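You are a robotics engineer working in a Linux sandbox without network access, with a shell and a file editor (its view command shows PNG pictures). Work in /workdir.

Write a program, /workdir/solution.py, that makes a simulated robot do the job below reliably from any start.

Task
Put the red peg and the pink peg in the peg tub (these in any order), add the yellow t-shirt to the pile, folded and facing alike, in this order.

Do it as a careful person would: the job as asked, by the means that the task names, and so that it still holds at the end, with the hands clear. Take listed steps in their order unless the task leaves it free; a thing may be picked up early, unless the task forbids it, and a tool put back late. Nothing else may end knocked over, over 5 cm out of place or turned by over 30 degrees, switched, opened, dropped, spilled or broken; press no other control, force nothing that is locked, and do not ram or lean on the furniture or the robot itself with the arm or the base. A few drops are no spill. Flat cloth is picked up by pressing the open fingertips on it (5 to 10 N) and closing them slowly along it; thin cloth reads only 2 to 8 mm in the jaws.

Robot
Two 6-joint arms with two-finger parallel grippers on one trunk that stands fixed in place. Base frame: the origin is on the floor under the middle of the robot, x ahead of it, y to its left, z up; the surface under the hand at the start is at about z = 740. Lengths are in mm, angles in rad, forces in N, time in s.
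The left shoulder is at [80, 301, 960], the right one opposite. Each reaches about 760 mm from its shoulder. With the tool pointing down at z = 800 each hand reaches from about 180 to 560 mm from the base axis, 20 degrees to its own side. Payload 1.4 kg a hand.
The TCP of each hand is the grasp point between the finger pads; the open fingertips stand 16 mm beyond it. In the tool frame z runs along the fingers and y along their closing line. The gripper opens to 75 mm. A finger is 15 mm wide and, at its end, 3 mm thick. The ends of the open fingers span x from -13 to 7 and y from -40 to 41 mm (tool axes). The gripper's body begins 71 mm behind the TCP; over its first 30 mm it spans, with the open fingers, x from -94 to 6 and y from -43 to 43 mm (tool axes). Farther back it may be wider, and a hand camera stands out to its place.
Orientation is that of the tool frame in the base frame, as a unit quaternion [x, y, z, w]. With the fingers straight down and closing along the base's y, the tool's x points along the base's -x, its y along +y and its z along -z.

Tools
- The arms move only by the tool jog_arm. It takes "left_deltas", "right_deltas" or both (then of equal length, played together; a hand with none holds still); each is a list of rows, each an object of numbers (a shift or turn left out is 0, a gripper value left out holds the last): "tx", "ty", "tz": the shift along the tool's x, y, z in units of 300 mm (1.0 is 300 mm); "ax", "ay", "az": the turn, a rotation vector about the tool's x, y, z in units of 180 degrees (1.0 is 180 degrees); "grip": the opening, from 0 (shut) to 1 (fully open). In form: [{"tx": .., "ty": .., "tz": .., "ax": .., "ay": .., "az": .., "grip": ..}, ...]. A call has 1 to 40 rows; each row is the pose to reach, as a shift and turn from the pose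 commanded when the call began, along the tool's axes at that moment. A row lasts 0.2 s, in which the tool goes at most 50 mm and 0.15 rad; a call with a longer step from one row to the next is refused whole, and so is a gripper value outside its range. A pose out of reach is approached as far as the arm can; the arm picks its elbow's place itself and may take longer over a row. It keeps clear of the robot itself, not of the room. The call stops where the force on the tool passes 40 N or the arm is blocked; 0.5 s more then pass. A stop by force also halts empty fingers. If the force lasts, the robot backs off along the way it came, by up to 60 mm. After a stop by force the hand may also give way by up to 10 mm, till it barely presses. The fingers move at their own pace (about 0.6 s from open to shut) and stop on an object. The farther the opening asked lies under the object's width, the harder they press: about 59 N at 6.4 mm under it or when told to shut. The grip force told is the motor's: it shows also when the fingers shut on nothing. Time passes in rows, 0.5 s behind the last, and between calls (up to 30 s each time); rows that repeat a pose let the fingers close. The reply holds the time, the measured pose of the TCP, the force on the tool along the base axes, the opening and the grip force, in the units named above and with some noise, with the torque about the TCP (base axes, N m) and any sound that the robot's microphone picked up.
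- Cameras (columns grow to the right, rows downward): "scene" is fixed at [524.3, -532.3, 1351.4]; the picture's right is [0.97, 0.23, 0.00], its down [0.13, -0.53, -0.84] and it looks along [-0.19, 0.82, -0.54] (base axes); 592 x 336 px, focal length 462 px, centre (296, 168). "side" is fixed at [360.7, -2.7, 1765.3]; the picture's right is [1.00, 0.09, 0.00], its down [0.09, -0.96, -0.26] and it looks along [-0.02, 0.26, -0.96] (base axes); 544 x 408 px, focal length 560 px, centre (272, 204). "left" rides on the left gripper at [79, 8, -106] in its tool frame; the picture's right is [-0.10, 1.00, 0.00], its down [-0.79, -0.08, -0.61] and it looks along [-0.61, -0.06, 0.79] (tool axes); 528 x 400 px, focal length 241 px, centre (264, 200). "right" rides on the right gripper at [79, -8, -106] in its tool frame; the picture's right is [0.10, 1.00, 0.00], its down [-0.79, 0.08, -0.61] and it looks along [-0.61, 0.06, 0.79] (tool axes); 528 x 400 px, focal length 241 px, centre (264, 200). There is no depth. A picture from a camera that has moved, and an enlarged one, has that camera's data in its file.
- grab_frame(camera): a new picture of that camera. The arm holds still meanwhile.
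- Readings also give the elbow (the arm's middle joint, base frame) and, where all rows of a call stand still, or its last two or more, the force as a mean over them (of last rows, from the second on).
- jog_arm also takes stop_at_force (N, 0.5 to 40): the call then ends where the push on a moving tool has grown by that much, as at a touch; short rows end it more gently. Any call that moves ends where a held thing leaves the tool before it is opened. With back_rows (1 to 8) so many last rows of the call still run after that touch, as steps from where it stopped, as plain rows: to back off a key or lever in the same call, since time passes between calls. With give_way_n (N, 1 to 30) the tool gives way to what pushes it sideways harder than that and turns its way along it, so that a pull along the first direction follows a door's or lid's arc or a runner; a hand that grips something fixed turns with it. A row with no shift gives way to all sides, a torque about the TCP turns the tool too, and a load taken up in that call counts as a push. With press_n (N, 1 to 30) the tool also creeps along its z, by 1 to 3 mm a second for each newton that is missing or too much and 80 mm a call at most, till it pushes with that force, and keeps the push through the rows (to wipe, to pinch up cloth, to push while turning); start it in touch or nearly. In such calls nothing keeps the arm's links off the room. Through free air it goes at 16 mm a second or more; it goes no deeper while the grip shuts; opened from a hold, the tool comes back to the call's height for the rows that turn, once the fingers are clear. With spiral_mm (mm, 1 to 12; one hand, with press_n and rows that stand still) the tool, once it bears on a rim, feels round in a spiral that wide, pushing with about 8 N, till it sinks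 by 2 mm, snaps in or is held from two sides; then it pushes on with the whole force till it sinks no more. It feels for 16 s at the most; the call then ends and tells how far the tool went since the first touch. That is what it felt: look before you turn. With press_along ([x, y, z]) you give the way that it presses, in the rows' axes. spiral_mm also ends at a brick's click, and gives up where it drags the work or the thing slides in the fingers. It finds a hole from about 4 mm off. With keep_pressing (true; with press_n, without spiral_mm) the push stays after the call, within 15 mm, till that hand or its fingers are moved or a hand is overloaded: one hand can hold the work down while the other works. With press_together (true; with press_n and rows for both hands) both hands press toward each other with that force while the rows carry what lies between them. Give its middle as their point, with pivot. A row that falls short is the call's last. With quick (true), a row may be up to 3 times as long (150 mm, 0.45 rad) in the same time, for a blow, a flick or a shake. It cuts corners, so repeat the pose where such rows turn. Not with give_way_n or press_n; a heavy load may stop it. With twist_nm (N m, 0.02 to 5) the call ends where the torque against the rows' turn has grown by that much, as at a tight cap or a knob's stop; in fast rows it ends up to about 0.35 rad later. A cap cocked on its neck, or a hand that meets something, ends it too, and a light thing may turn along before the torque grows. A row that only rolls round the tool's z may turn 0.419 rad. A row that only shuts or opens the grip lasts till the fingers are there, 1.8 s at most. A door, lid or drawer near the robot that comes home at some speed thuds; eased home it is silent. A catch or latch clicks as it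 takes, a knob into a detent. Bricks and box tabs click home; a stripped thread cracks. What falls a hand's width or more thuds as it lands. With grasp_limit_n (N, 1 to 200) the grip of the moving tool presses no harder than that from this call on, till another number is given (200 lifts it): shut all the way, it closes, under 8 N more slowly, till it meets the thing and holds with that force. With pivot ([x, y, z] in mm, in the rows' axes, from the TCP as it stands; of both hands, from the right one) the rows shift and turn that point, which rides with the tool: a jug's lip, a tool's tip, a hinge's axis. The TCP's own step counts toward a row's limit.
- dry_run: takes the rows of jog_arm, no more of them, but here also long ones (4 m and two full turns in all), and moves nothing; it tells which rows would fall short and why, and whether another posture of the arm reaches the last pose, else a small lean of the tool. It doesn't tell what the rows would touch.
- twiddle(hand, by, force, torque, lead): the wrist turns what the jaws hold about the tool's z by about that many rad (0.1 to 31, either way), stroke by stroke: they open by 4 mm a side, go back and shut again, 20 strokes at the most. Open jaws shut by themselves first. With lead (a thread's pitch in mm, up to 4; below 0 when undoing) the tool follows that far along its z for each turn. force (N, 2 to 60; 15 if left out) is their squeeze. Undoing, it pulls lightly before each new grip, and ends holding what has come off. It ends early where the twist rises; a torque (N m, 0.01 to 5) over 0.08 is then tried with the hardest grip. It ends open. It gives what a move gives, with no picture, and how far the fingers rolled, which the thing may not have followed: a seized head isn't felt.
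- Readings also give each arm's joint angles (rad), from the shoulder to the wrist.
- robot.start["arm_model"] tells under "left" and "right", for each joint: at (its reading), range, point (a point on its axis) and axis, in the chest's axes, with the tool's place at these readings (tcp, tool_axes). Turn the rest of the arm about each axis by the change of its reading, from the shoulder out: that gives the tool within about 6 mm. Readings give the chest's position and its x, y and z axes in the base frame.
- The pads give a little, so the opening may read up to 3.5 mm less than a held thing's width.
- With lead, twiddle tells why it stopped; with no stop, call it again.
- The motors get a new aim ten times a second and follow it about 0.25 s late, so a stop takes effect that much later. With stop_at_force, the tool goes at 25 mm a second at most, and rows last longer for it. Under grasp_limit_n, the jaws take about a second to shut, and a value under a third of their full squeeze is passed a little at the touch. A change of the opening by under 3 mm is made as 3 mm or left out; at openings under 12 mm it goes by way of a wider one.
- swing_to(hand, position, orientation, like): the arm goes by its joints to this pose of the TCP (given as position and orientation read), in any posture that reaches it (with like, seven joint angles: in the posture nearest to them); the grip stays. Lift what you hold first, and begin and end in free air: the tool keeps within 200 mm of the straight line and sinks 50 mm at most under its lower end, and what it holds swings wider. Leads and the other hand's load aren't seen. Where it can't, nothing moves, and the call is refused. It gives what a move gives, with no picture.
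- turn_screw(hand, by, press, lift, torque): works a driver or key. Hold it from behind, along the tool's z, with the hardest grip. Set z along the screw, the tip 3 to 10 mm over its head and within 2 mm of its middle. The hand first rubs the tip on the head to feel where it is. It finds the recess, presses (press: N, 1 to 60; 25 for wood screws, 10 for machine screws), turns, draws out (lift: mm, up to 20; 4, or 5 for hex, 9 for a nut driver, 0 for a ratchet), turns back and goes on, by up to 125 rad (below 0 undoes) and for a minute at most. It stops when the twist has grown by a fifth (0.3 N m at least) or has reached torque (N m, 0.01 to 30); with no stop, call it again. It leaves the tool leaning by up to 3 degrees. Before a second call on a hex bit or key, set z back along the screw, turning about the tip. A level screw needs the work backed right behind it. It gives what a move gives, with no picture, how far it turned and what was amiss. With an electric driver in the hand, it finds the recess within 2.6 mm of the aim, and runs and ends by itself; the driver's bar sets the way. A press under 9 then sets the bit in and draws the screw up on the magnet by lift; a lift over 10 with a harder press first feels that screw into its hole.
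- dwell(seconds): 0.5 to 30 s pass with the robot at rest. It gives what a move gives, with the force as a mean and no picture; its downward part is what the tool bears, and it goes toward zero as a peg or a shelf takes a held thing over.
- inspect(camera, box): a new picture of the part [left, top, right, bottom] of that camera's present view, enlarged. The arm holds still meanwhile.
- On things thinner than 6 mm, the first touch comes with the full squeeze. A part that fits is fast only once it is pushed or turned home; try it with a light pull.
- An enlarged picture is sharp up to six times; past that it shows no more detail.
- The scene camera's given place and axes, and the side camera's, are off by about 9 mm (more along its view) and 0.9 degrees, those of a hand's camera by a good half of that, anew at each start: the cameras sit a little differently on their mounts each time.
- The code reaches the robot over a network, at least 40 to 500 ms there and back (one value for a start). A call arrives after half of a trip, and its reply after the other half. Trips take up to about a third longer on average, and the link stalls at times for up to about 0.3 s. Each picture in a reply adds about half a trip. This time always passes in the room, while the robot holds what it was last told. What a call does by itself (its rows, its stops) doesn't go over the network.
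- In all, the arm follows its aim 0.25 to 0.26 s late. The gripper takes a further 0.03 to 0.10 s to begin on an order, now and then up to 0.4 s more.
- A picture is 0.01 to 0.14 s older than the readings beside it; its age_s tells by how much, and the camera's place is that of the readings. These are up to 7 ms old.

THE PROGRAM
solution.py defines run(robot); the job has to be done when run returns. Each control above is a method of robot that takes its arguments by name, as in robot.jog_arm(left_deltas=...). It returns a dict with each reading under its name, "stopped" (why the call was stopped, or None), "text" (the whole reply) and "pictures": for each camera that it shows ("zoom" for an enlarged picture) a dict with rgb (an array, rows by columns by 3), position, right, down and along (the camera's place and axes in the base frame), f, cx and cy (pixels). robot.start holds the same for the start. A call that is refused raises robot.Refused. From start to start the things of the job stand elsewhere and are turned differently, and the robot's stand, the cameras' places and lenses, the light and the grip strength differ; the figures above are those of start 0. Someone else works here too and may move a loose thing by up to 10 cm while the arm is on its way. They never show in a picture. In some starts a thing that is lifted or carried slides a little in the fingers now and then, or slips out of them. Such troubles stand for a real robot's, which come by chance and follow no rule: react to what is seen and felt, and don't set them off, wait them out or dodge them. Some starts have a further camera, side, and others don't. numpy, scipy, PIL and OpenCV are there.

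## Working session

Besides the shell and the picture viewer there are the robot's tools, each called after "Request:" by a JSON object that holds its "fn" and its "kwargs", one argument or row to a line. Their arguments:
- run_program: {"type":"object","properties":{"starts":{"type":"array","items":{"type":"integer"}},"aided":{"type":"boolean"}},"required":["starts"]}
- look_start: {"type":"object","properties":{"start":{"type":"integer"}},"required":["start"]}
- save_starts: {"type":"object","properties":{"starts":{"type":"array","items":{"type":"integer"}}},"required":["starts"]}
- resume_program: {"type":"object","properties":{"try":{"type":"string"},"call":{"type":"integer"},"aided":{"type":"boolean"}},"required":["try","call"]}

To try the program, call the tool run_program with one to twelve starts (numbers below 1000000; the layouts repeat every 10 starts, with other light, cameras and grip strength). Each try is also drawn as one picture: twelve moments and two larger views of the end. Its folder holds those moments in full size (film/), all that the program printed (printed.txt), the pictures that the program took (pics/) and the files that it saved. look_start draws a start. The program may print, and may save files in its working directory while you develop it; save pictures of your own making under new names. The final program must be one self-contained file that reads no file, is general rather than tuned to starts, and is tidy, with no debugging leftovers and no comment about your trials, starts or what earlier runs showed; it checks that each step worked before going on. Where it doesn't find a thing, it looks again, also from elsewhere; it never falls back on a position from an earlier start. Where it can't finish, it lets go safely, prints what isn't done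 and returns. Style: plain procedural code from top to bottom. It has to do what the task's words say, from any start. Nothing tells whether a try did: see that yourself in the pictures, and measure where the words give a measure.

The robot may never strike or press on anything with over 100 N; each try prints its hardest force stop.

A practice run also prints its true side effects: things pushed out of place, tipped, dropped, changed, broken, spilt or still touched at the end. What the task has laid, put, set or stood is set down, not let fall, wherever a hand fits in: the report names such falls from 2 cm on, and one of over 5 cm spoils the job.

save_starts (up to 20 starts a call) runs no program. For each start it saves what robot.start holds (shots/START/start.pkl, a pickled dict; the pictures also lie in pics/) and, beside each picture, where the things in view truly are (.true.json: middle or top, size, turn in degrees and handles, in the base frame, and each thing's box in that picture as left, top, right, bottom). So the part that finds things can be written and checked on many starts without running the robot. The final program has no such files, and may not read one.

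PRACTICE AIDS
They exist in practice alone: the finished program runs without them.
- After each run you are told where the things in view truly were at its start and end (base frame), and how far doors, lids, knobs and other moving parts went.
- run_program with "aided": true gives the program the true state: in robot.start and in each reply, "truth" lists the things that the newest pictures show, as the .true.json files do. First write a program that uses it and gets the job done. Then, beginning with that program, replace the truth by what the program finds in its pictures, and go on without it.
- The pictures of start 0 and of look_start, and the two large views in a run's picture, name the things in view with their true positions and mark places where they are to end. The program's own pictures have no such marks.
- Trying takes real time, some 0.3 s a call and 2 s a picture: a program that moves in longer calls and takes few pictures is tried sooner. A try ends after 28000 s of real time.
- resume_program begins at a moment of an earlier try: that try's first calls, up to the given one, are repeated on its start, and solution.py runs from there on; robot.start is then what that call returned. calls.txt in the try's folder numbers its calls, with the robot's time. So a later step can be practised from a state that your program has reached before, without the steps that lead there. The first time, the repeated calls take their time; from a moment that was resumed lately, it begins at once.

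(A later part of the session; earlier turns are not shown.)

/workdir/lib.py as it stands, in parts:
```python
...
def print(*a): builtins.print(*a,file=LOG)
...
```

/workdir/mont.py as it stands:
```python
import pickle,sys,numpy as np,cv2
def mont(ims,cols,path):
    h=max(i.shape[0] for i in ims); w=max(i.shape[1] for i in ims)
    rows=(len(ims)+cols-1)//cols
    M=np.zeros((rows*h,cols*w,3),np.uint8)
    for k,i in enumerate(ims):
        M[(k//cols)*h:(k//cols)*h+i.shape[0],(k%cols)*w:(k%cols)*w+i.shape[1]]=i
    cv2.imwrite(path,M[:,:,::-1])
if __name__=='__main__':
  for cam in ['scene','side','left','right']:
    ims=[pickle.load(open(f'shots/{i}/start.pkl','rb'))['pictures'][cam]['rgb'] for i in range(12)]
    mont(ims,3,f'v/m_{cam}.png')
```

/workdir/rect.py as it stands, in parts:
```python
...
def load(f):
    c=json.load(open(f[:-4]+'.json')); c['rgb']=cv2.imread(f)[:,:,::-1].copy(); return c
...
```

```bash
cd /workdir && cat rv.py pv.py rect.py kin.py && ls runs/009_start10 runs/009_start10/pics
```

```text
import sys,glob,cv2
from rect import *
from mont import mont
d=sys.argv[1]; cols=int(sys.argv[2]); res=float(sys.argv[3])
fs=[]
for p in sys.argv[4:]: fs+=sorted(glob.glob(f'runs/{d}*/pics/{p}.png'))
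ims=[]
for f in fs:
    im=rect(load(f),res=res,x=(180,760),y=(-250,350) if len(sys.argv[3])>3 else (-300,700))
    cv2.putText(im,f.split('/')[1][:14]+' '+f.split('/')[-1][:-4],(30,28),0,0.5,(255,0,255),1); ims.append(im)
mont(ims,cols,'v/p.png')
import sys,glob,cv2,numpy as np
from mont import mont
# pv.py rundir cols scale pattern...
d=sys.argv[1]; cols=int(sys.argv[2]); sc=float(sys.argv[3])
fs=[]
for p in sys.argv[4:]: fs+=sorted(glob.glob(f'runs/{d}*/{p}.png' if '/' in p else f'runs/{d}*/pics/{p}.png'))
fs=[f for f in fs if '/pics/000_' not in f or '000' in ''.join(sys.argv[4:])]
ims=[]
for f in fs:
    im=cv2.resize(cv2.imread(f),None,fx=sc,fy=sc,interpolation=cv2.INTER_CUBIC if sc>1 else cv2.INTER_AREA)
    cv2.putText(im,f.split('/')[1][:14]+' '+f.split('/')[-1][:-4],(4,14),0,0.5,(255,255,255),1)
    ims.append(im[:,:,::-1])
mont(ims,cols,'v/p.png'); print(len(ims))
import pickle,sys,numpy as np,cv2,json
def proj(c,P):
    d=P-np.array(c['position']); z=d@np.array(c['along'])
    z=np.where(z>1,z,np.nan)
    return c['cx']+c['f']*(d@np.array(c['right']))/z, c['cy']+c['f']*(d@np.array(c['down']))/z
def rect(c,z=742,x=(100,850),y=(-400,750),res=1.0,grid=True):
    X,Y=np.meshgrid(np.arange(x[1],x[0],-res),np.arange(y[1],y[0],-res),indexing='ij')
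    u,v=proj(c,np.dstack([X,Y,np.full_like(X,z)]))
    im=cv2.remap(c['rgb'],np.nan_to_num(u-0.5,nan=-9).astype('f4'),np.nan_to_num(v-0.5,nan=-9).astype('f4'),cv2.INTER_CUBIC)
    if grid:
        o=im.copy()
        for g in range(-1000,1000,100):
            r=int((x[1]-g)/res); cv2.line(o,(0,r),(9999,r),(255,255,255),1); cv2.putText(im,str(g),(0,r),0,.4,(255,255,255))
            r=int((y[1]-g)/res); cv2.line(o,(r,0),(r,9999),(255,255,255),1); cv2.putText(im,str(g),(r,10),0,.4,(255,255,255))
        im=cv2.addWeighted(im,.7,o,.3,0)
    return im
def load(f):
    c=json.load(open(f[:-4]+'.json')); c['rgb']=cv2.imread(f)[:,:,::-1].copy(); return c
if __name__=='__main__':
    from mont import mont
    mont([rect(pickle.load(open(f'shots/{i}/start.pkl','rb'))['pictures']['side'],res=1.25) for i in (7,8,10,1)],2,'v/p.png')
import numpy as np
from scipy.spatial.transform import Rotation as Rot
def rot(axis,a):
    x,y,z=axis; c,s=np.cos(a),np.sin(a); C=1-c
    return np.array([[c+x*x*C,x*y*C-z*s,x*z*C+y*s],[y*x*C+z*s,c+y*y*C,y*z*C-x*s],[z*x*C-y*s,z*y*C+x*s,c+z*z*C]])
J=[0,1,3,4,5,6]
class Arm:
    def __init__(s,m,chest=(0,0,960)):
        s.at=np.array(m['at'])[J]; s.rng=np.array(m['range'])[J]
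        s.pt=np.array(m['point'])[J]+chest; s.ax=np.array(m['axis'])[J]; s.ax/=np.linalg.norm(s.ax,axis=1)[:,None]
        s.tcp=np.array(m['tcp'])+chest; s.R=Rot.from_matrix(np.array(m['tool_axes']).T).as_matrix()
    def fk(s,q):
        R=np.eye(3); t=np.zeros(3); P=[];A=[]
        for i in range(6):
            P.append(R@s.pt[i]+t); A.append(R@s.ax[i])
            Ri=rot(s.ax[i],q[i]-s.at[i]); t=t+R@(s.pt[i]-Ri@s.pt[i]); R=R@Ri
        return R@s.tcp+t,R@s.R,np.array(P),np.array(A)
    def ik(s,p,R,q=None):
        q=s.at.copy() if q is None else q.copy()
        for it in range(60):
            pp,RR,P,A=s.fk(q)
            e=np.r_[p-pp,200*Rot.from_matrix(R@RR.T).as_rotvec()]
            if np.linalg.norm(e)<0.2: break
            Jm=np.r_[np.cross(A,pp-P).T,200*A.T]
            dq=Jm.T@np.linalg.solve(Jm@Jm.T+100*np.eye(6),e)
            dq*=min(1,0.4/np.abs(dq).max())
            q=np.clip(q+dq,s.rng[:,0],s.rng[:,1])
        return q,np.linalg.norm(e)
R0=np.diag([-1.,1,-1])
def tool(yaw,tilt=0,tdir=None):
    tdir=yaw if tdir is None else tdir
    return rot([np.sin(tdir),-np.cos(tdir),0],tilt)@rot([0,0,1],yaw)@R0
if __name__=='__main__':
    import pickle
    s=pickle.load(open('shots/0/start.pkl','rb'))
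    a=Arm(s['arm_model']['left'])
    print(a.fk(a.at)[:2])
    for z in (750,850,950,1050):
      for roll in (0,45,90,115):
        out=[]
        for tilt in (0,15,30,45,60):
            q=None;ok=[]
            for r in range(100,800,10):
                q,e=a.ik(np.array([60+r,300,z]),tool(np.radians(roll),np.radians(tilt),0),q if ok else None)
                if e<1: ok.append(r)
            out.append((min(ok),max(ok)) if ok else None)
        print(z,roll,out)
runs/009_start10:
calls.txt
film
film.png
log.txt
pics
printed.txt
solution.py

runs/009_start10/pics:
000_left.json
000_left.png
000_right.json
000_right.png
000_scene.json
000_scene.png
000_side.json
000_side.png
006_side.json
006_side.png
015_right.json
015_right.png
019_side.json
019_side.png
028_left.json
028_left.png
032_side.json
032_side.png
036_left.json
036_left.png
037_right.json
037_right.png
039_left.json
039_left.png
040_right.json
040_right.png
043_side.json
043_side.png
045_left.json
045_left.png
046_right.json
046_right.png
047_side.json
047_side.png
051_side.json
051_side.png
052_scene.json
052_scene.png
056_left.json
056_left.png
058_left.json
058_left.png
061_scene.json
061_scene.png
062_right.json
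062_right.png
065_scene.json
065_scene.png
066_side.json
066_side.png
068_scene.json
068_scene.png
069_left.json
069_left.png
073_side.json
073_side.png
074_scene.json
074_scene.png
```

```bash
cd /workdir && python3 rv.py 009 4 1.4001 '019_side' && cp v/p.png v/a.png && python3 rv.py 009 4 1.4001 '032_side' && cp v/p.png v/b.png; ls runs/009*/pics | grep side.png | tr '\n' ' '
```

```text
000_side.png 006_side.png 019_side.png 032_side.png 043_side.png 048_side.png 052_side.png 065_side.png 073_side.png 000_side.png 006_side.png 019_side.png 032_side.png 043_side.png 047_side.png 051_side.png 066_side.png 073_side.png 000_side.png 006_side.png 019_side.png 032_side.png 043_side.png 048_side.png 052_side.png 067_side.png 074_side.png 000_side.png 006_side.png 019_side.png 032_side.png 043_side.png 047_side.png 051_side.png 064_side.png 072_side.png 000_side.png 006_side.png 019_side.png 032_side.png 043_side.png 047_side.png 051_side.png 065_side.png 072_side.png 000_side.png 006_side.png 019_side.png 032_side.png 043_side.png 047_side.png 051_side.png 000_side.png 006_side.png 019_side.png 032_side.png 043_side.png 048_side.png 052_side.png 067_side.png 074_side.png 000_side.png 006_side.png 019_side.png 032_side.png 043_side.png 048_side.png 052_side.png 067_side.png 074_side.png 
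```

View /workdir/v/a.png

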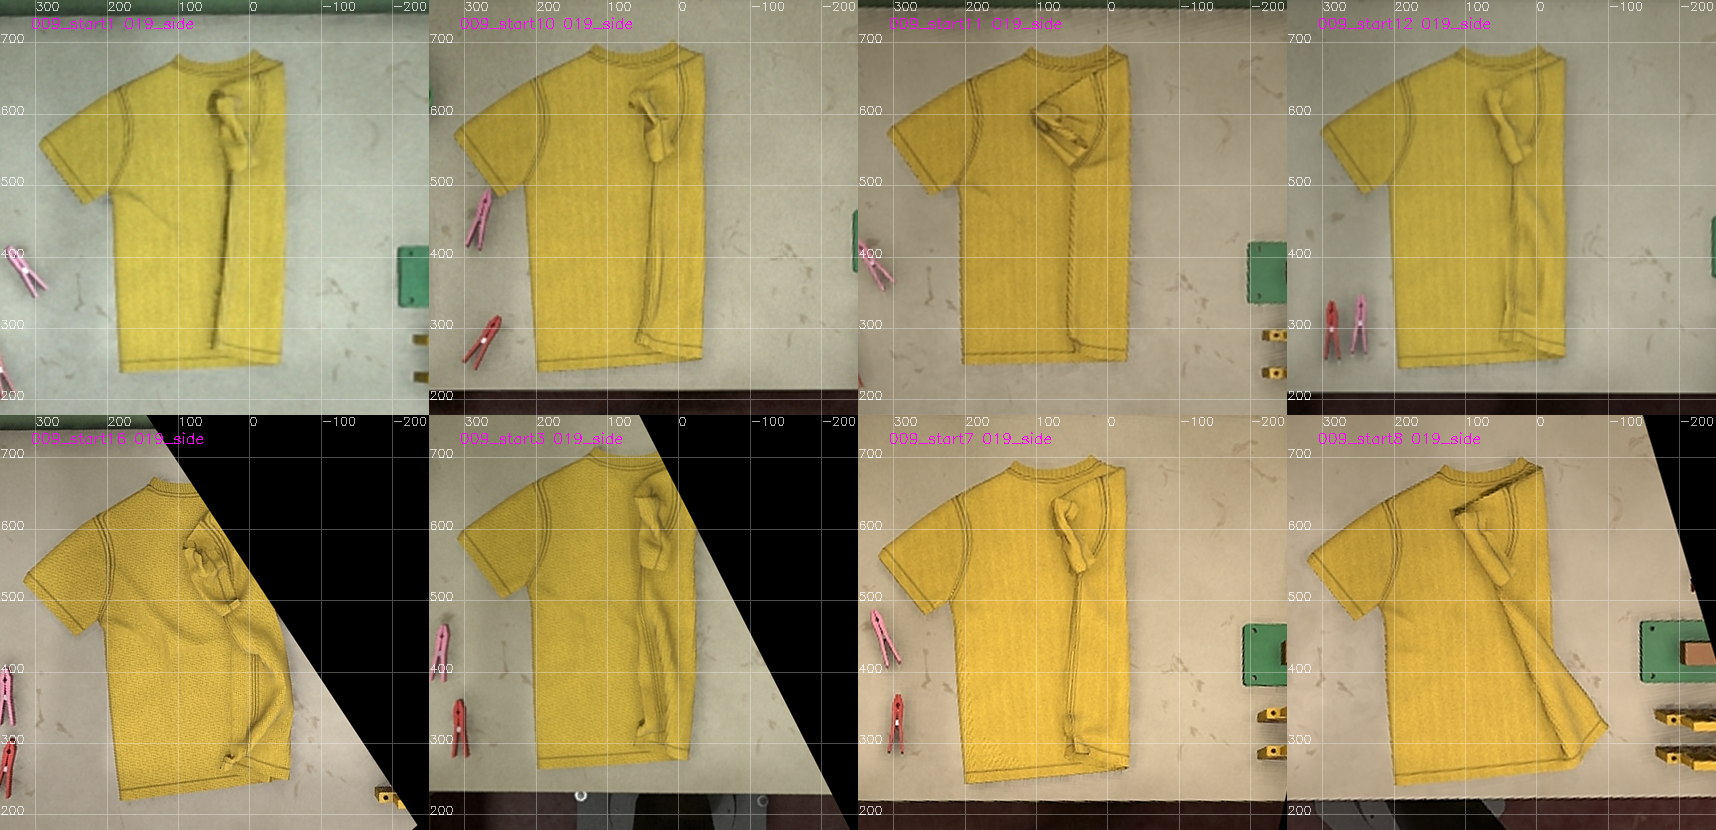

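View /workdir/v/b.png

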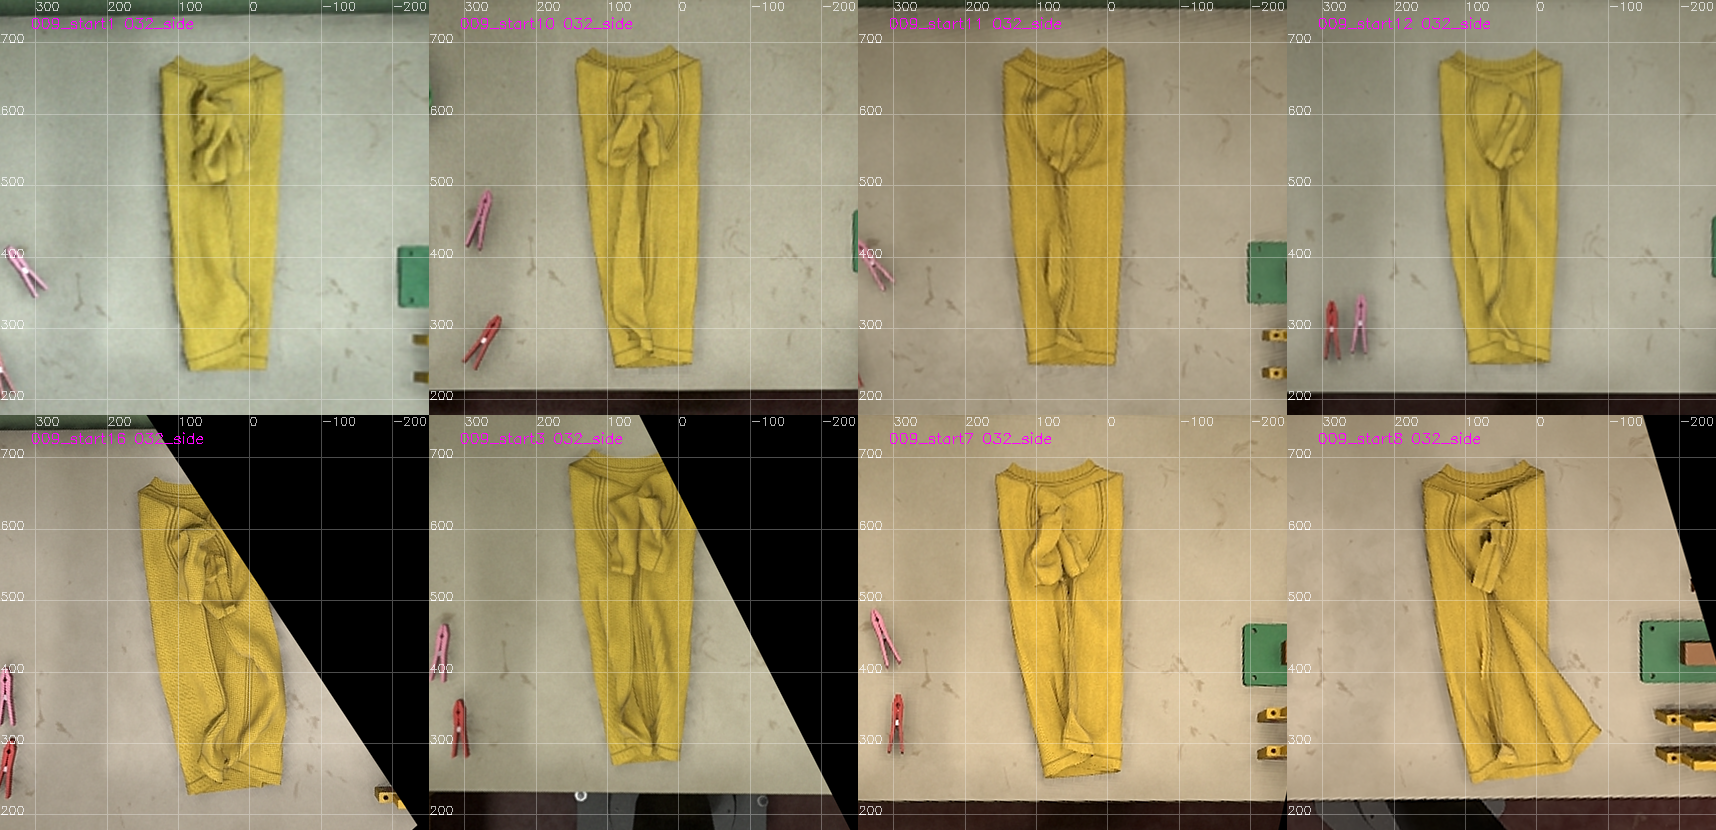

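```bash
cd /workdir && python3 rv.py 009 4 1.4001 '05[12]_side' && cp v/p.png v/a.png && python3 rv.py 009 4 2.2 '07[234]_side' && cp v/p.png v/b.png; cat runs/009_start7/log.txt | cut -c1-200
```

```text
start t=0.0 real=0  | l [154 543 987] F[ 1 -1 -1] w75.1 | r [267  14 937] F[0 1 0] w75.1
7 {'short': 35, 'comb': 55}
hover t=3.3 real=4  | l [467 222 767] F[0 1 4] w19.7 | r [467 -18 769] F[0 1 2] w19.7
down t=5.4 real=24  | l [475 219 743] F[0 1 6] w19.7 | r [474 -13 749] F[1 3 7] w19.7
slide t=7.4 real=69  | l [465 154 744] F[4 1 6] w19.4 | r [477 -55 750] F[5 7 4] w19.4
up t=8.9 real=90  | l [472 153 825] F[ 1  0 -4] w19.7 | r [486 -52 826] F[ 1  1 -3] w19.7
   shirt [[258, -112, 742], [262, 221, 742], [569, 310, 742], [608, -188, 742]] [682.0, 69.0, 742.0] 757.0
hover t=12.4 real=94  | l [282 -94 768] F[ 0 -1  4] w43.5 | r [ 567 -153  772] F[0 0 2] w43.5
down t=14.7 real=113  | l [ 291 -110  749] F[-3  3 11] w43.5 | r [ 578 -151  746] F[0 0 7] w43.5
shut t=16.6 real=163  | l [ 315 -107  749] F[-1 -4  8] w2.2 | r [ 594 -135  746] F[-16  -7   6] w2.7
got [[335.0, 199.0], [57.0, 164.0]]
fold t=21.0 real=288  | l [309  23 784] F[ 4 -5 -3] w1.9 | r [582  44 814] F[-15 -11   0] w2.7
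open t=23.1 real=338  | l [315 105 881] F[ 2 -3 -2] w40.0 | r [586  48 818] F[-8 -6  2] w2.7
lay t=24.3 real=373  | l [308 107 878] F[ 3 -4 -1] w40.0 | r [582  42 762] F[10  7 -2] w2.7
   shirt [[284, 42, 765], [244, 194, 742], [573, 309, 741], [619, 20, 764]] [686.0, 67.0, 742.0] 777.0
comb t=28.0 real=460  | l [308 107 878] F[ 3 -3 -2] w40.0 | r [546 102 844] F[11 10 -2] w19.7
away t=31.6 real=465  | l [207 521 947] F[-5 -6 -4] w75.1 | r [ 213 -320  953] F[5 1 4] w75.1
   shirt [[284, 42, 765], [244, 194, 742], [573, 309, 741], [626, 47, 769]] [686.0, 67.0, 742.0] 773.0
hover t=35.9 real=471  | l [545 275 770] F[0 1 2] w44.0 | r [270 181 768] F[1 1 3] w44.0
down t=38.1 real=491  | l [557 274 743] F[-3  0  7] w44.0 | r [277 192 752] F[1 0 8] w44.0
shut t=39.7 real=532  | l [569 257 743] F[-10   3   7] w2.7 | r [294 194 752] F[2 9 8] w3.0
got [[330.0, 199.0], [49.0, 161.0]]
fold t=43.9 real=648  | l [580  75 819] F[-15   7   0] w2.4 | r [303  66 779] F[ 4  7 -2] w3.0
open t=46.0 real=691  | l [582  74 820] F[-14   7   0] w2.4 | r [329 -10 886] F[4 5 0] w40.0
lay t=47.4 real=722  | l [575  81 764] F[12 -6 -2] w2.4 | r [323 -14 882] F[4 5 0] w40.0
   shirt [[279, 42, 754], [288, 62, 769], [603, 82, 766], [627, 56, 759]] [682.0, 70.0, 742.0] 795.0
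comb t=55.7 real=831  | l [548  17 850] F[13 -8 -1] w20.5 | r [322 -15 882] F[3 4 0] w40.0
away t=59.4 real=836  | l [204 518 950] F[-4 -5 -4] w75.1 | r [ 204 -317  942] F[-3  2 -5] w74.8
   shirt [[279, 43, 754], [288, 62, 769], [608, 90, 761], [627, 55, 759]] [682.0, 70.0, 742.0] 795.0
hover t=64.1 real=841  | l [254 126 788] F[-1 -1  4] w50.0 | r [266 -23 792] F[1 1 3] w50.0
down t=67.2 real=851  | l [263 119 742] F[-5  7 27] w50.0 | r [271 -17 746] F[-3 -8 24] w49.4
   shirt [[279, 43, 754], [288, 62, 770], [608, 90, 761], [627, 55, 759]] [682.0, 70.0, 742.0] 795.0
shut t=69.5 real=873 stopped in row 2 (right hand): the force on the tool passed its limit at 40 N (the readings are from after the stop); the commanded pose is now the measured one | l [267 117 742] 
   shirt [[277, 43, 752], [288, 58, 771], [606, 89, 761], [626, 55, 759]] [681.0, 70.0, 742.0] 796.0
lift t=73.9 real=904  | l [276 114 950] F[ 2 -1 -4] w0.0 | r [291  -7 946] F[-1  1 -5] w3.0
   shirt [[260, 4, 897], [266, -12, 742], [514, 67, 760], [538, 36, 759]] [591.0, 59.0, 742.0] 958.0
L 288.6050236378068
fold t=78.0 real=941  | l [518 126 791] F[-10   1   2] w0.0 | r [523   0 794] F[-12  -5   1] w3.0
   shirt [[478, 13, 795], [341, -15, 742], [515, 67, 760], [539, 36, 758]] [591.0, 59.0, 742.0] 811.0
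comb t=83.0 real=980  | l [535 185 872] F[10 -2 -1] w25.1 | r [547 -54 869] F[12  6 -1] w25.1
away t=86.1 real=983  | l [201 516 951] F[-4 -6 -4] w75.1 | r [ 211 -318  955] F[4 1 3] w75.1
   shirt [[482, 13, 789], [341, -17, 742], [513, 67, 761], [538, 36, 758]] [591.0, 59.0, 742.0] 806.0
   shirt [[482, 13, 789], [341, -17, 742], [513, 67, 761], [538, 36, 758]] [591.0, 59.0, 742.0] 806.0
hover t=91.3 real=989  | l [389  28 804] F[0 0 3] w64.0 | r [ 207 -318  955] F[5 1 2] w75.1
down t=94.7 real=1009  | l [395  24 753] F[-3  1 14] w64.0 | r [ 206 -318  955] F[4 1 2] w75.1
   shirt [[479, 12, 784], [340, -17, 742], [513, 67, 762], [538, 36, 759]] [591.0, 59.0, 742.0] 795.0
shut t=96.8 real=1035  | l [423  21 750] F[-10   6  12] w16.2 | r [ 206 -319  955] F[4 0 2] w75.1
   shirt [[479, 1, 779], [383, -7, 765], [531, 61, 760], [555, 29, 758]] [607.0, 52.0, 742.0] 796.0
lift t=101.1 real=1085  | l [ 490   18 1018] F[-6  4 -2] w6.5 | r [ 205 -319  954] F[4 2 1] w75.1
    > left hand out of reach, approached as far as the arm can: row 14 (row 14: joint 4 at its end (1 is at the shoulder); short by 12.0 mm and 0.017 rad)
   shirt [[558, 30, 902], [454, -14, 974], [525, 40, 873], [502, -5, 809]] [475.0, 15.0, 763.0] 1053.0
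turn t=111.1 real=1229  | l [ 505  511 1018] F[-10  -6  -5] w5.9 | r [ 205 -319  954] F[4 1 1] w75.1
   shirt [[451, 486, 899], [532, 543, 989], [481, 473, 878], [505, 500, 809]] [542.0, 468.0, 776.0] 1059.0
lay t=116.6 real=1281  | l [304 486 820] F[ 2 -2  4] w5.9 | r [ 204 -319  954] F[3 1 1] w75.1
   shirt [[361, 462, 783], [349, 521, 816], [393, 469, 783], [507, 505, 770]] [526.0, 471.0, 780.0] 863.0
open t=121.1 real=1314  | l [326 490 945] F[-7 -4 -2] w44.8 | r [ 204 -319  954] F[3 1 1] w75.1
away t=124.1 real=1316  | l [216 529 951] F[7 6 2] w74.8 | r [ 203 -319  954] F[3 1 1] w75.1
   shirt [[361, 462, 783], [351, 518, 813], [393, 469, 783], [507, 505, 770]] [527.0, 471.0, 779.0] 843.0
   shirt [[361, 462, 783], [351, 518, 813], [393, 469, 783], [507, 505, 770]] [527.0, 471.0, 779.0] 843.0
```

View /workdir/v/a.png

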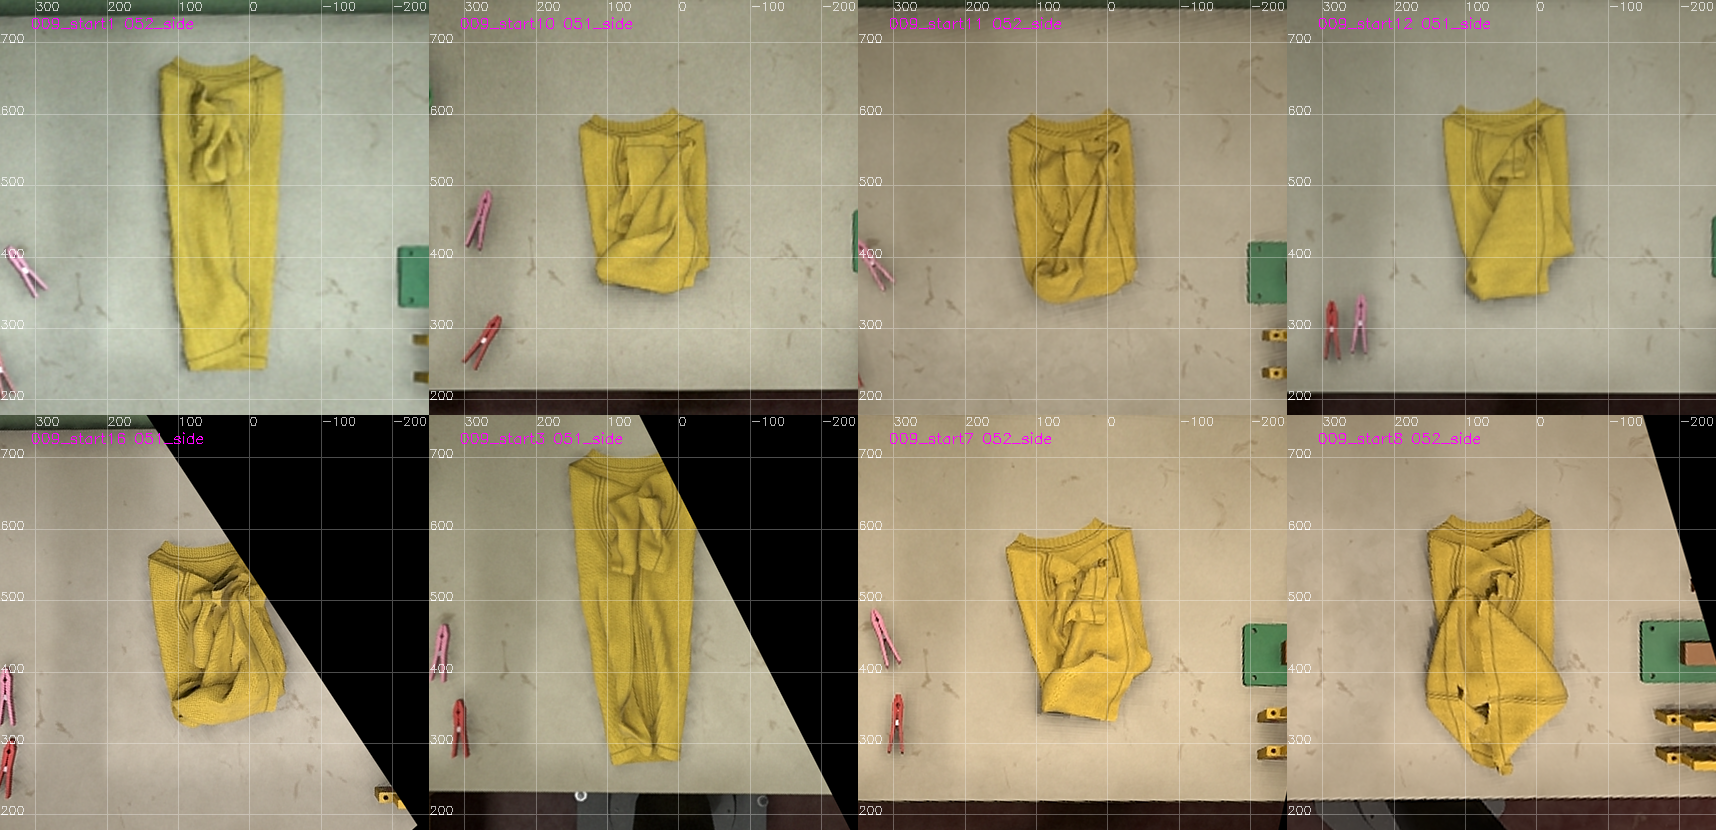

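View /workdir/v/b.png

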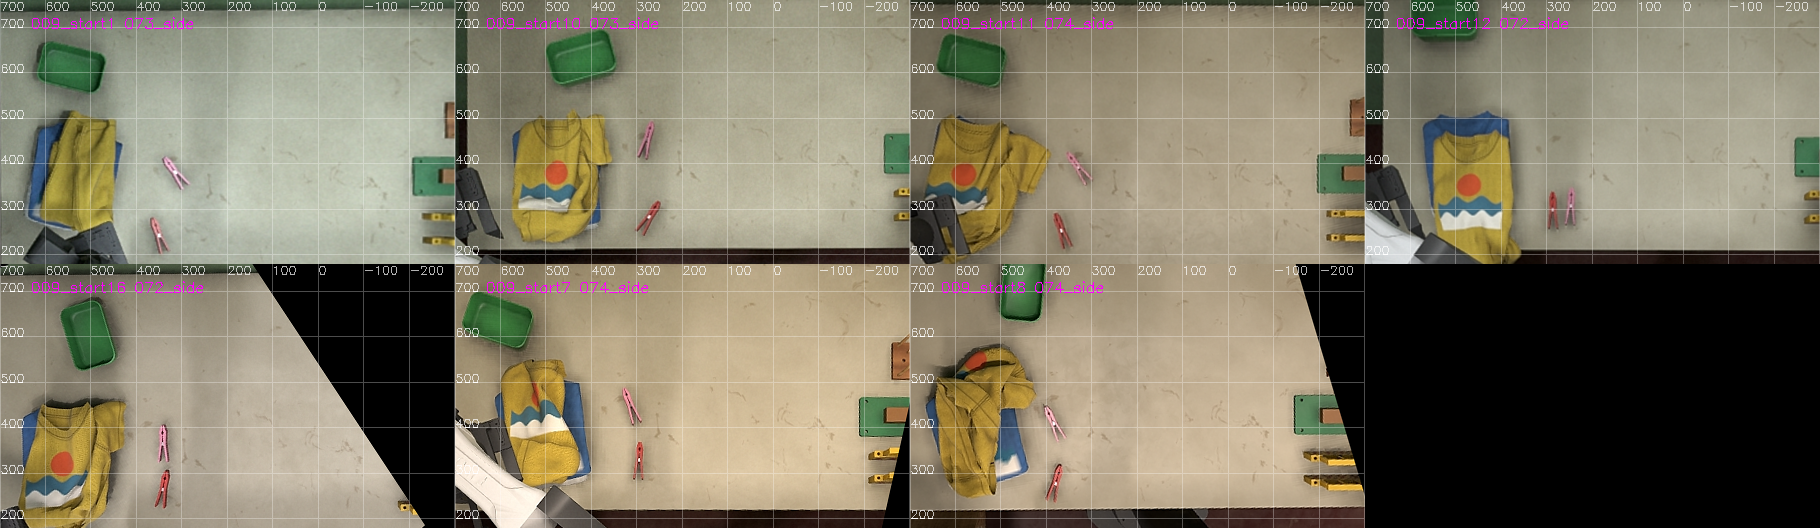

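```bash
cd /workdir && python3 pv.py 009 4 0.85 '015_right' '028_left' ; which gcc g++ cc clang tcc rustc; python3 -c "import numba" ; python3 -c "import mujoco"; pip list 2>/dev/null
```

```text
16which: no gcc in (/usr/local/sbin:/usr/local/bin:/usr/sbin:/usr/bin:/sbin:/bin)
which: no g++ in (/usr/local/sbin:/usr/local/bin:/usr/sbin:/usr/bin:/sbin:/bin)
which: no cc in (/usr/local/sbin:/usr/local/bin:/usr/sbin:/usr/bin:/sbin:/bin)
which: no clang in (/usr/local/sbin:/usr/local/bin:/usr/sbin:/usr/bin:/sbin:/bin)
which: no tcc in (/usr/local/sbin:/usr/local/bin:/usr/sbin:/usr/bin:/sbin:/bin)
which: no rustc in (/usr/local/sbin:/usr/local/bin:/usr/sbin:/usr/bin:/sbin:/bin)
Traceback (most recent call last):
  File "<string>", line 1, in <module>
    import numba
ModuleNotFoundError: No module named 'numba'
```

View /workdir/v/p.png

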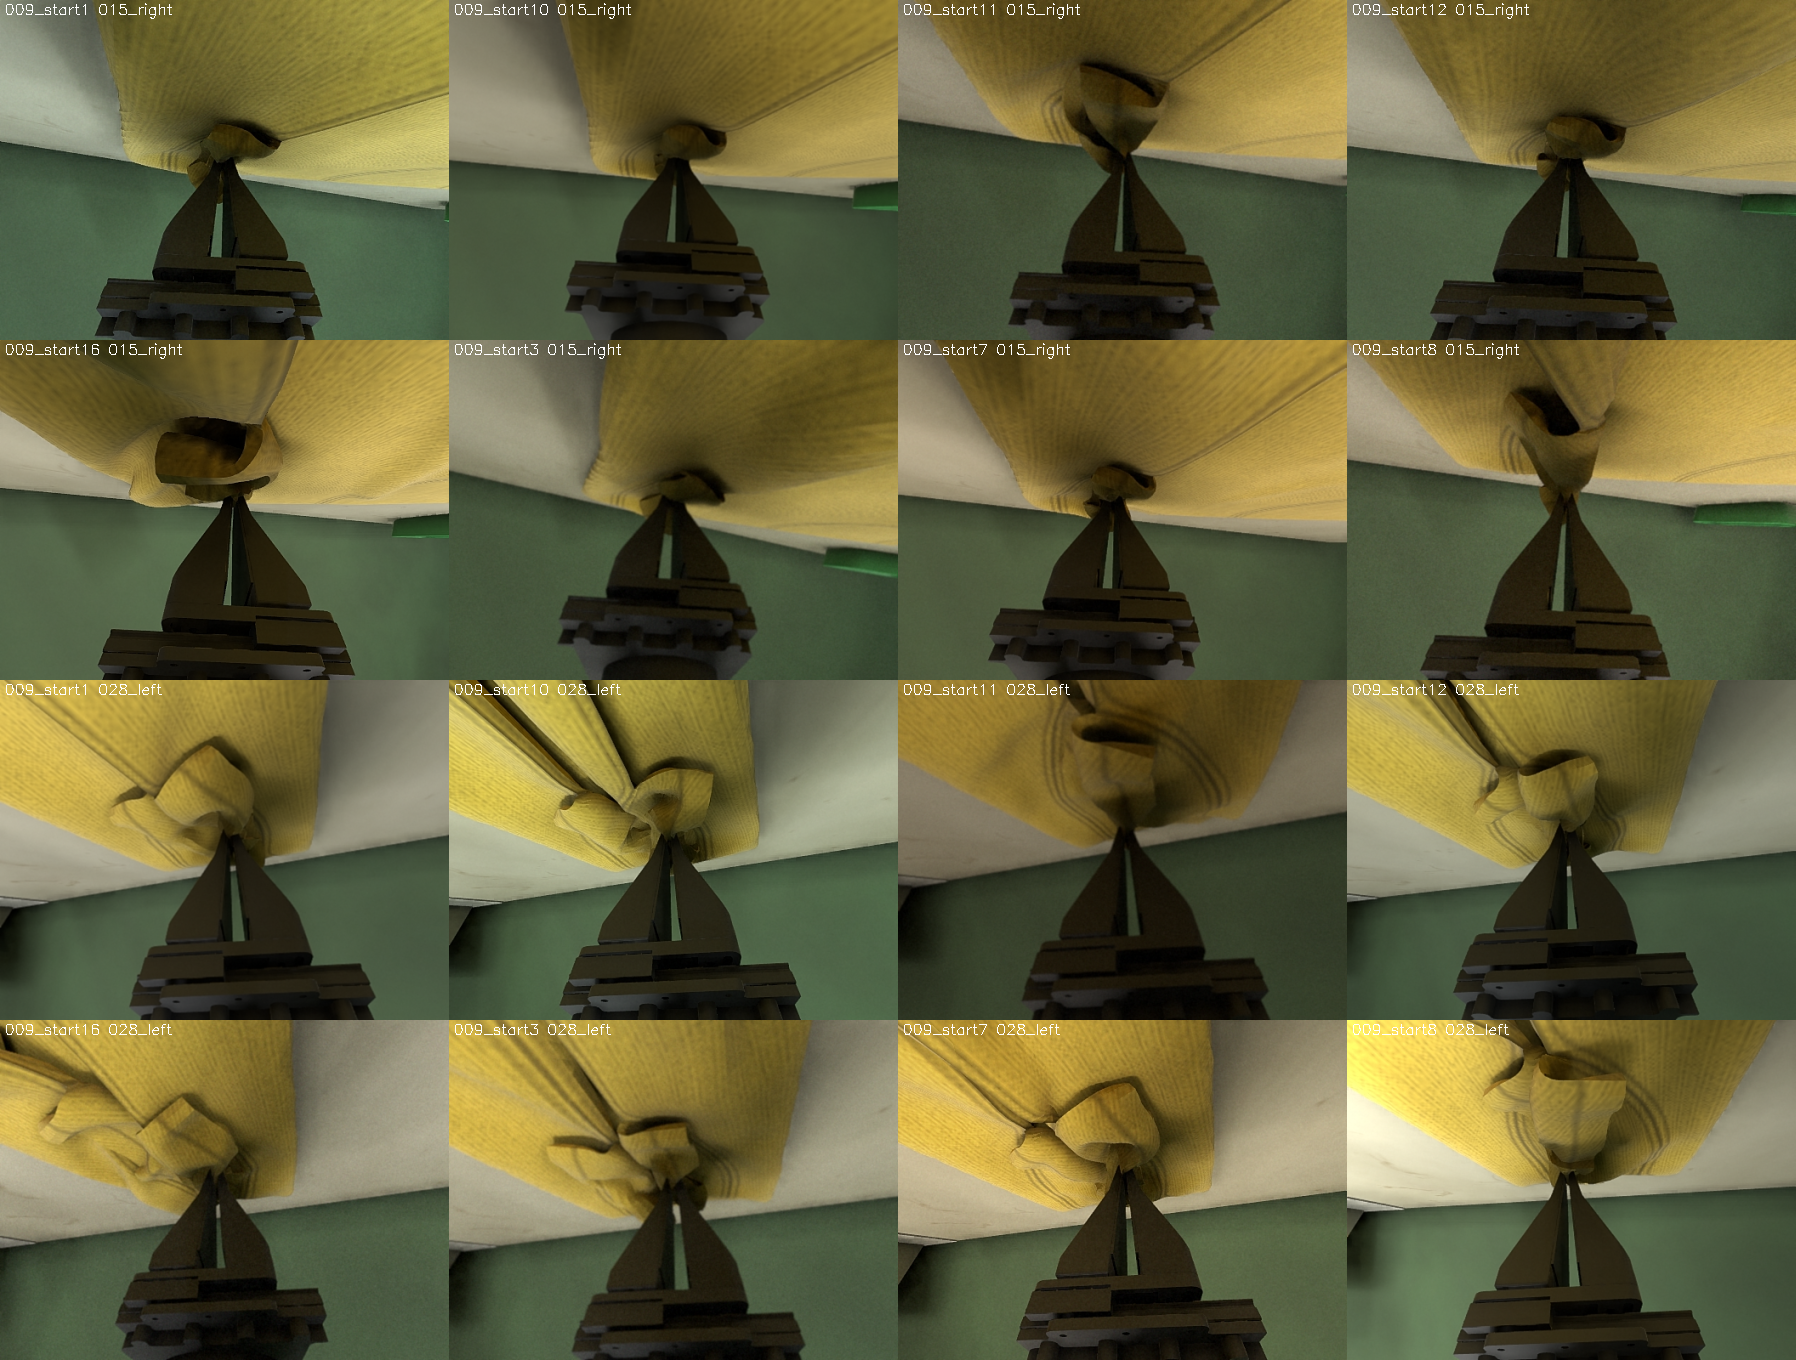

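```bash
cd /workdir && cat mont.py && cat > t1.py <<'E'
import pickle,numpy as np,cv2
from mont import mont
for cam,sc in (('scene',.6),('left',.66)):
    ims=[]
    for i in range(20):
        s=pickle.load(open(f'shots/{i}/start.pkl','rb'))
        ims.append(cv2.resize(s['pictures'][cam]['rgb'],None,fx=sc,fy=sc,interpolation=cv2.INTER_AREA))
    mont(ims,5,f'v/{cam}.png')
print(s.keys(), s['pictures']['left'].keys())
E
python3 t1.py; ls shots/0 shots/0/pics; python3 -c "
import json;d=json.load(open('/workdir/shots/0/pics/000_side.true.json'));print(json.dumps(d)[:2500])"
```

```text
import pickle,sys,numpy as np,cv2
def mont(ims,cols,path):
    h=max(i.shape[0] for i in ims); w=max(i.shape[1] for i in ims)
    rows=(len(ims)+cols-1)//cols
    M=np.zeros((rows*h,cols*w,3),np.uint8)
    for k,i in enumerate(ims):
        M[(k//cols)*h:(k//cols)*h+i.shape[0],(k%cols)*w:(k%cols)*w+i.shape[1]]=i
    cv2.imwrite(path,M[:,:,::-1])
if __name__=='__main__':
  for cam in ['scene','side','left','right']:
    ims=[pickle.load(open(f'shots/{i}/start.pkl','rb'))['pictures'][cam]['rgb'] for i in range(12)]
    mont(ims,3,f'v/m_{cam}.png')
dict_keys(['stopped', 'text', 'time', 'left_position', 'left_orientation', 'left_force', 'left_torque', 'left_grip_width', 'left_finger_force', 'left_joint angles', 'left_elbow', 'right_position', 'right_orientation', 'right_force', 'right_torque', 'right_grip_width', 'right_finger_force', 'right_joint angles', 'right_elbow', 'chest position', 'chest axes', 'pictures', 'arm_model']) dict_keys(['position', 'right', 'down', 'along', 'f', 'cx', 'cy', 'age_s', 'rgb'])
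shots/0:
pics
start.pkl

shots/0/pics:
000_left.json
000_left.png
000_left.true.json
000_right.json
000_right.png
000_right.true.json
000_scene.json
000_scene.png
000_scene.true.json
000_side.json
000_side.png
000_side.true.json
{"time_s": 0.0, "things": [{"name": "red peg", "centre": [286.0, 262.0, 748.0], "size": [80.0, 22.0, 16.0], "yaw": -32.0, "tilt": 0, "foot_top_z": [740.0, 756.0], "box": [224, 193, 262, 225]}, {"name": "peg tub", "centre": [622.0, 402.0, 757.0], "size": [140.0, 90.0, 35.0], "yaw": -75.0, "tilt": 0, "foot_top_z": [740.0, 775.0], "box": [397, 115, 458, 190]}, {"name": "pink peg", "centre": [454.0, 266.0, 748.0], "size": [80.0, 22.0, 16.0], "yaw": -16.0, "tilt": 0, "foot_top_z": [740.0, 756.0], "box": [311, 203, 355, 226]}, {"name": "yellow t-shirt", "centre": [491.0, 50.0, 742.0], "corners": [[259.0, -117.0, 742.0], [606.0, -203.0, 743.0], [606.0, 302.0, 743.0], [260.0, 216.0, 742.0]], "top_z": 748.0, "own_corners": [[259.0, -117.0, 742.0], [260.0, 216.0, 742.0], [606.0, 302.0, 743.0], [606.0, -203.0, 743.0]], "lies_open": 1.0, "neck": [694.0, 50.0, 742.0], "box": [220, 201, 470, 408]}, {"name": "folded blue t-shirt", "centre": [376.0, 452.0, 771.0], "size": [189.0, 229.0, 21.0], "yaw": -88.0, "tilt": 0, "foot_top_z": [761.0, 782.0], "box": [241, 89, 357, 165]}, {"name": "folded white t-shirt", "centre": [374.0, 456.0, 750.0], "size": [189.0, 229.0, 21.0], "yaw": -91.0, "tilt": 0, "foot_top_z": [738.0, 762.0], "box": [238, 88, 339, 168]}, {"name": "side panel", "centre": [285.0, -345.0, 768.0], "size": [150.0, 14.0, 57.0], "yaw": -90.0, "tilt": 0, "foot_top_z": [740.0, 797.0]}, {"name": "side panel", "centre": [337.0, -345.0, 768.0], "size": [150.0, 14.0, 57.0], "yaw": -90.0, "tilt": 0, "foot_top_z": [740.0, 797.0]}, {"name": "green roof", "centre":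 [425.0, -341.0, 750.0], "size": [184.0, 86.0, 21.0], "yaw": -90.0, "tilt": 0, "foot_top_z": [740.0, 761.0]}]}
```

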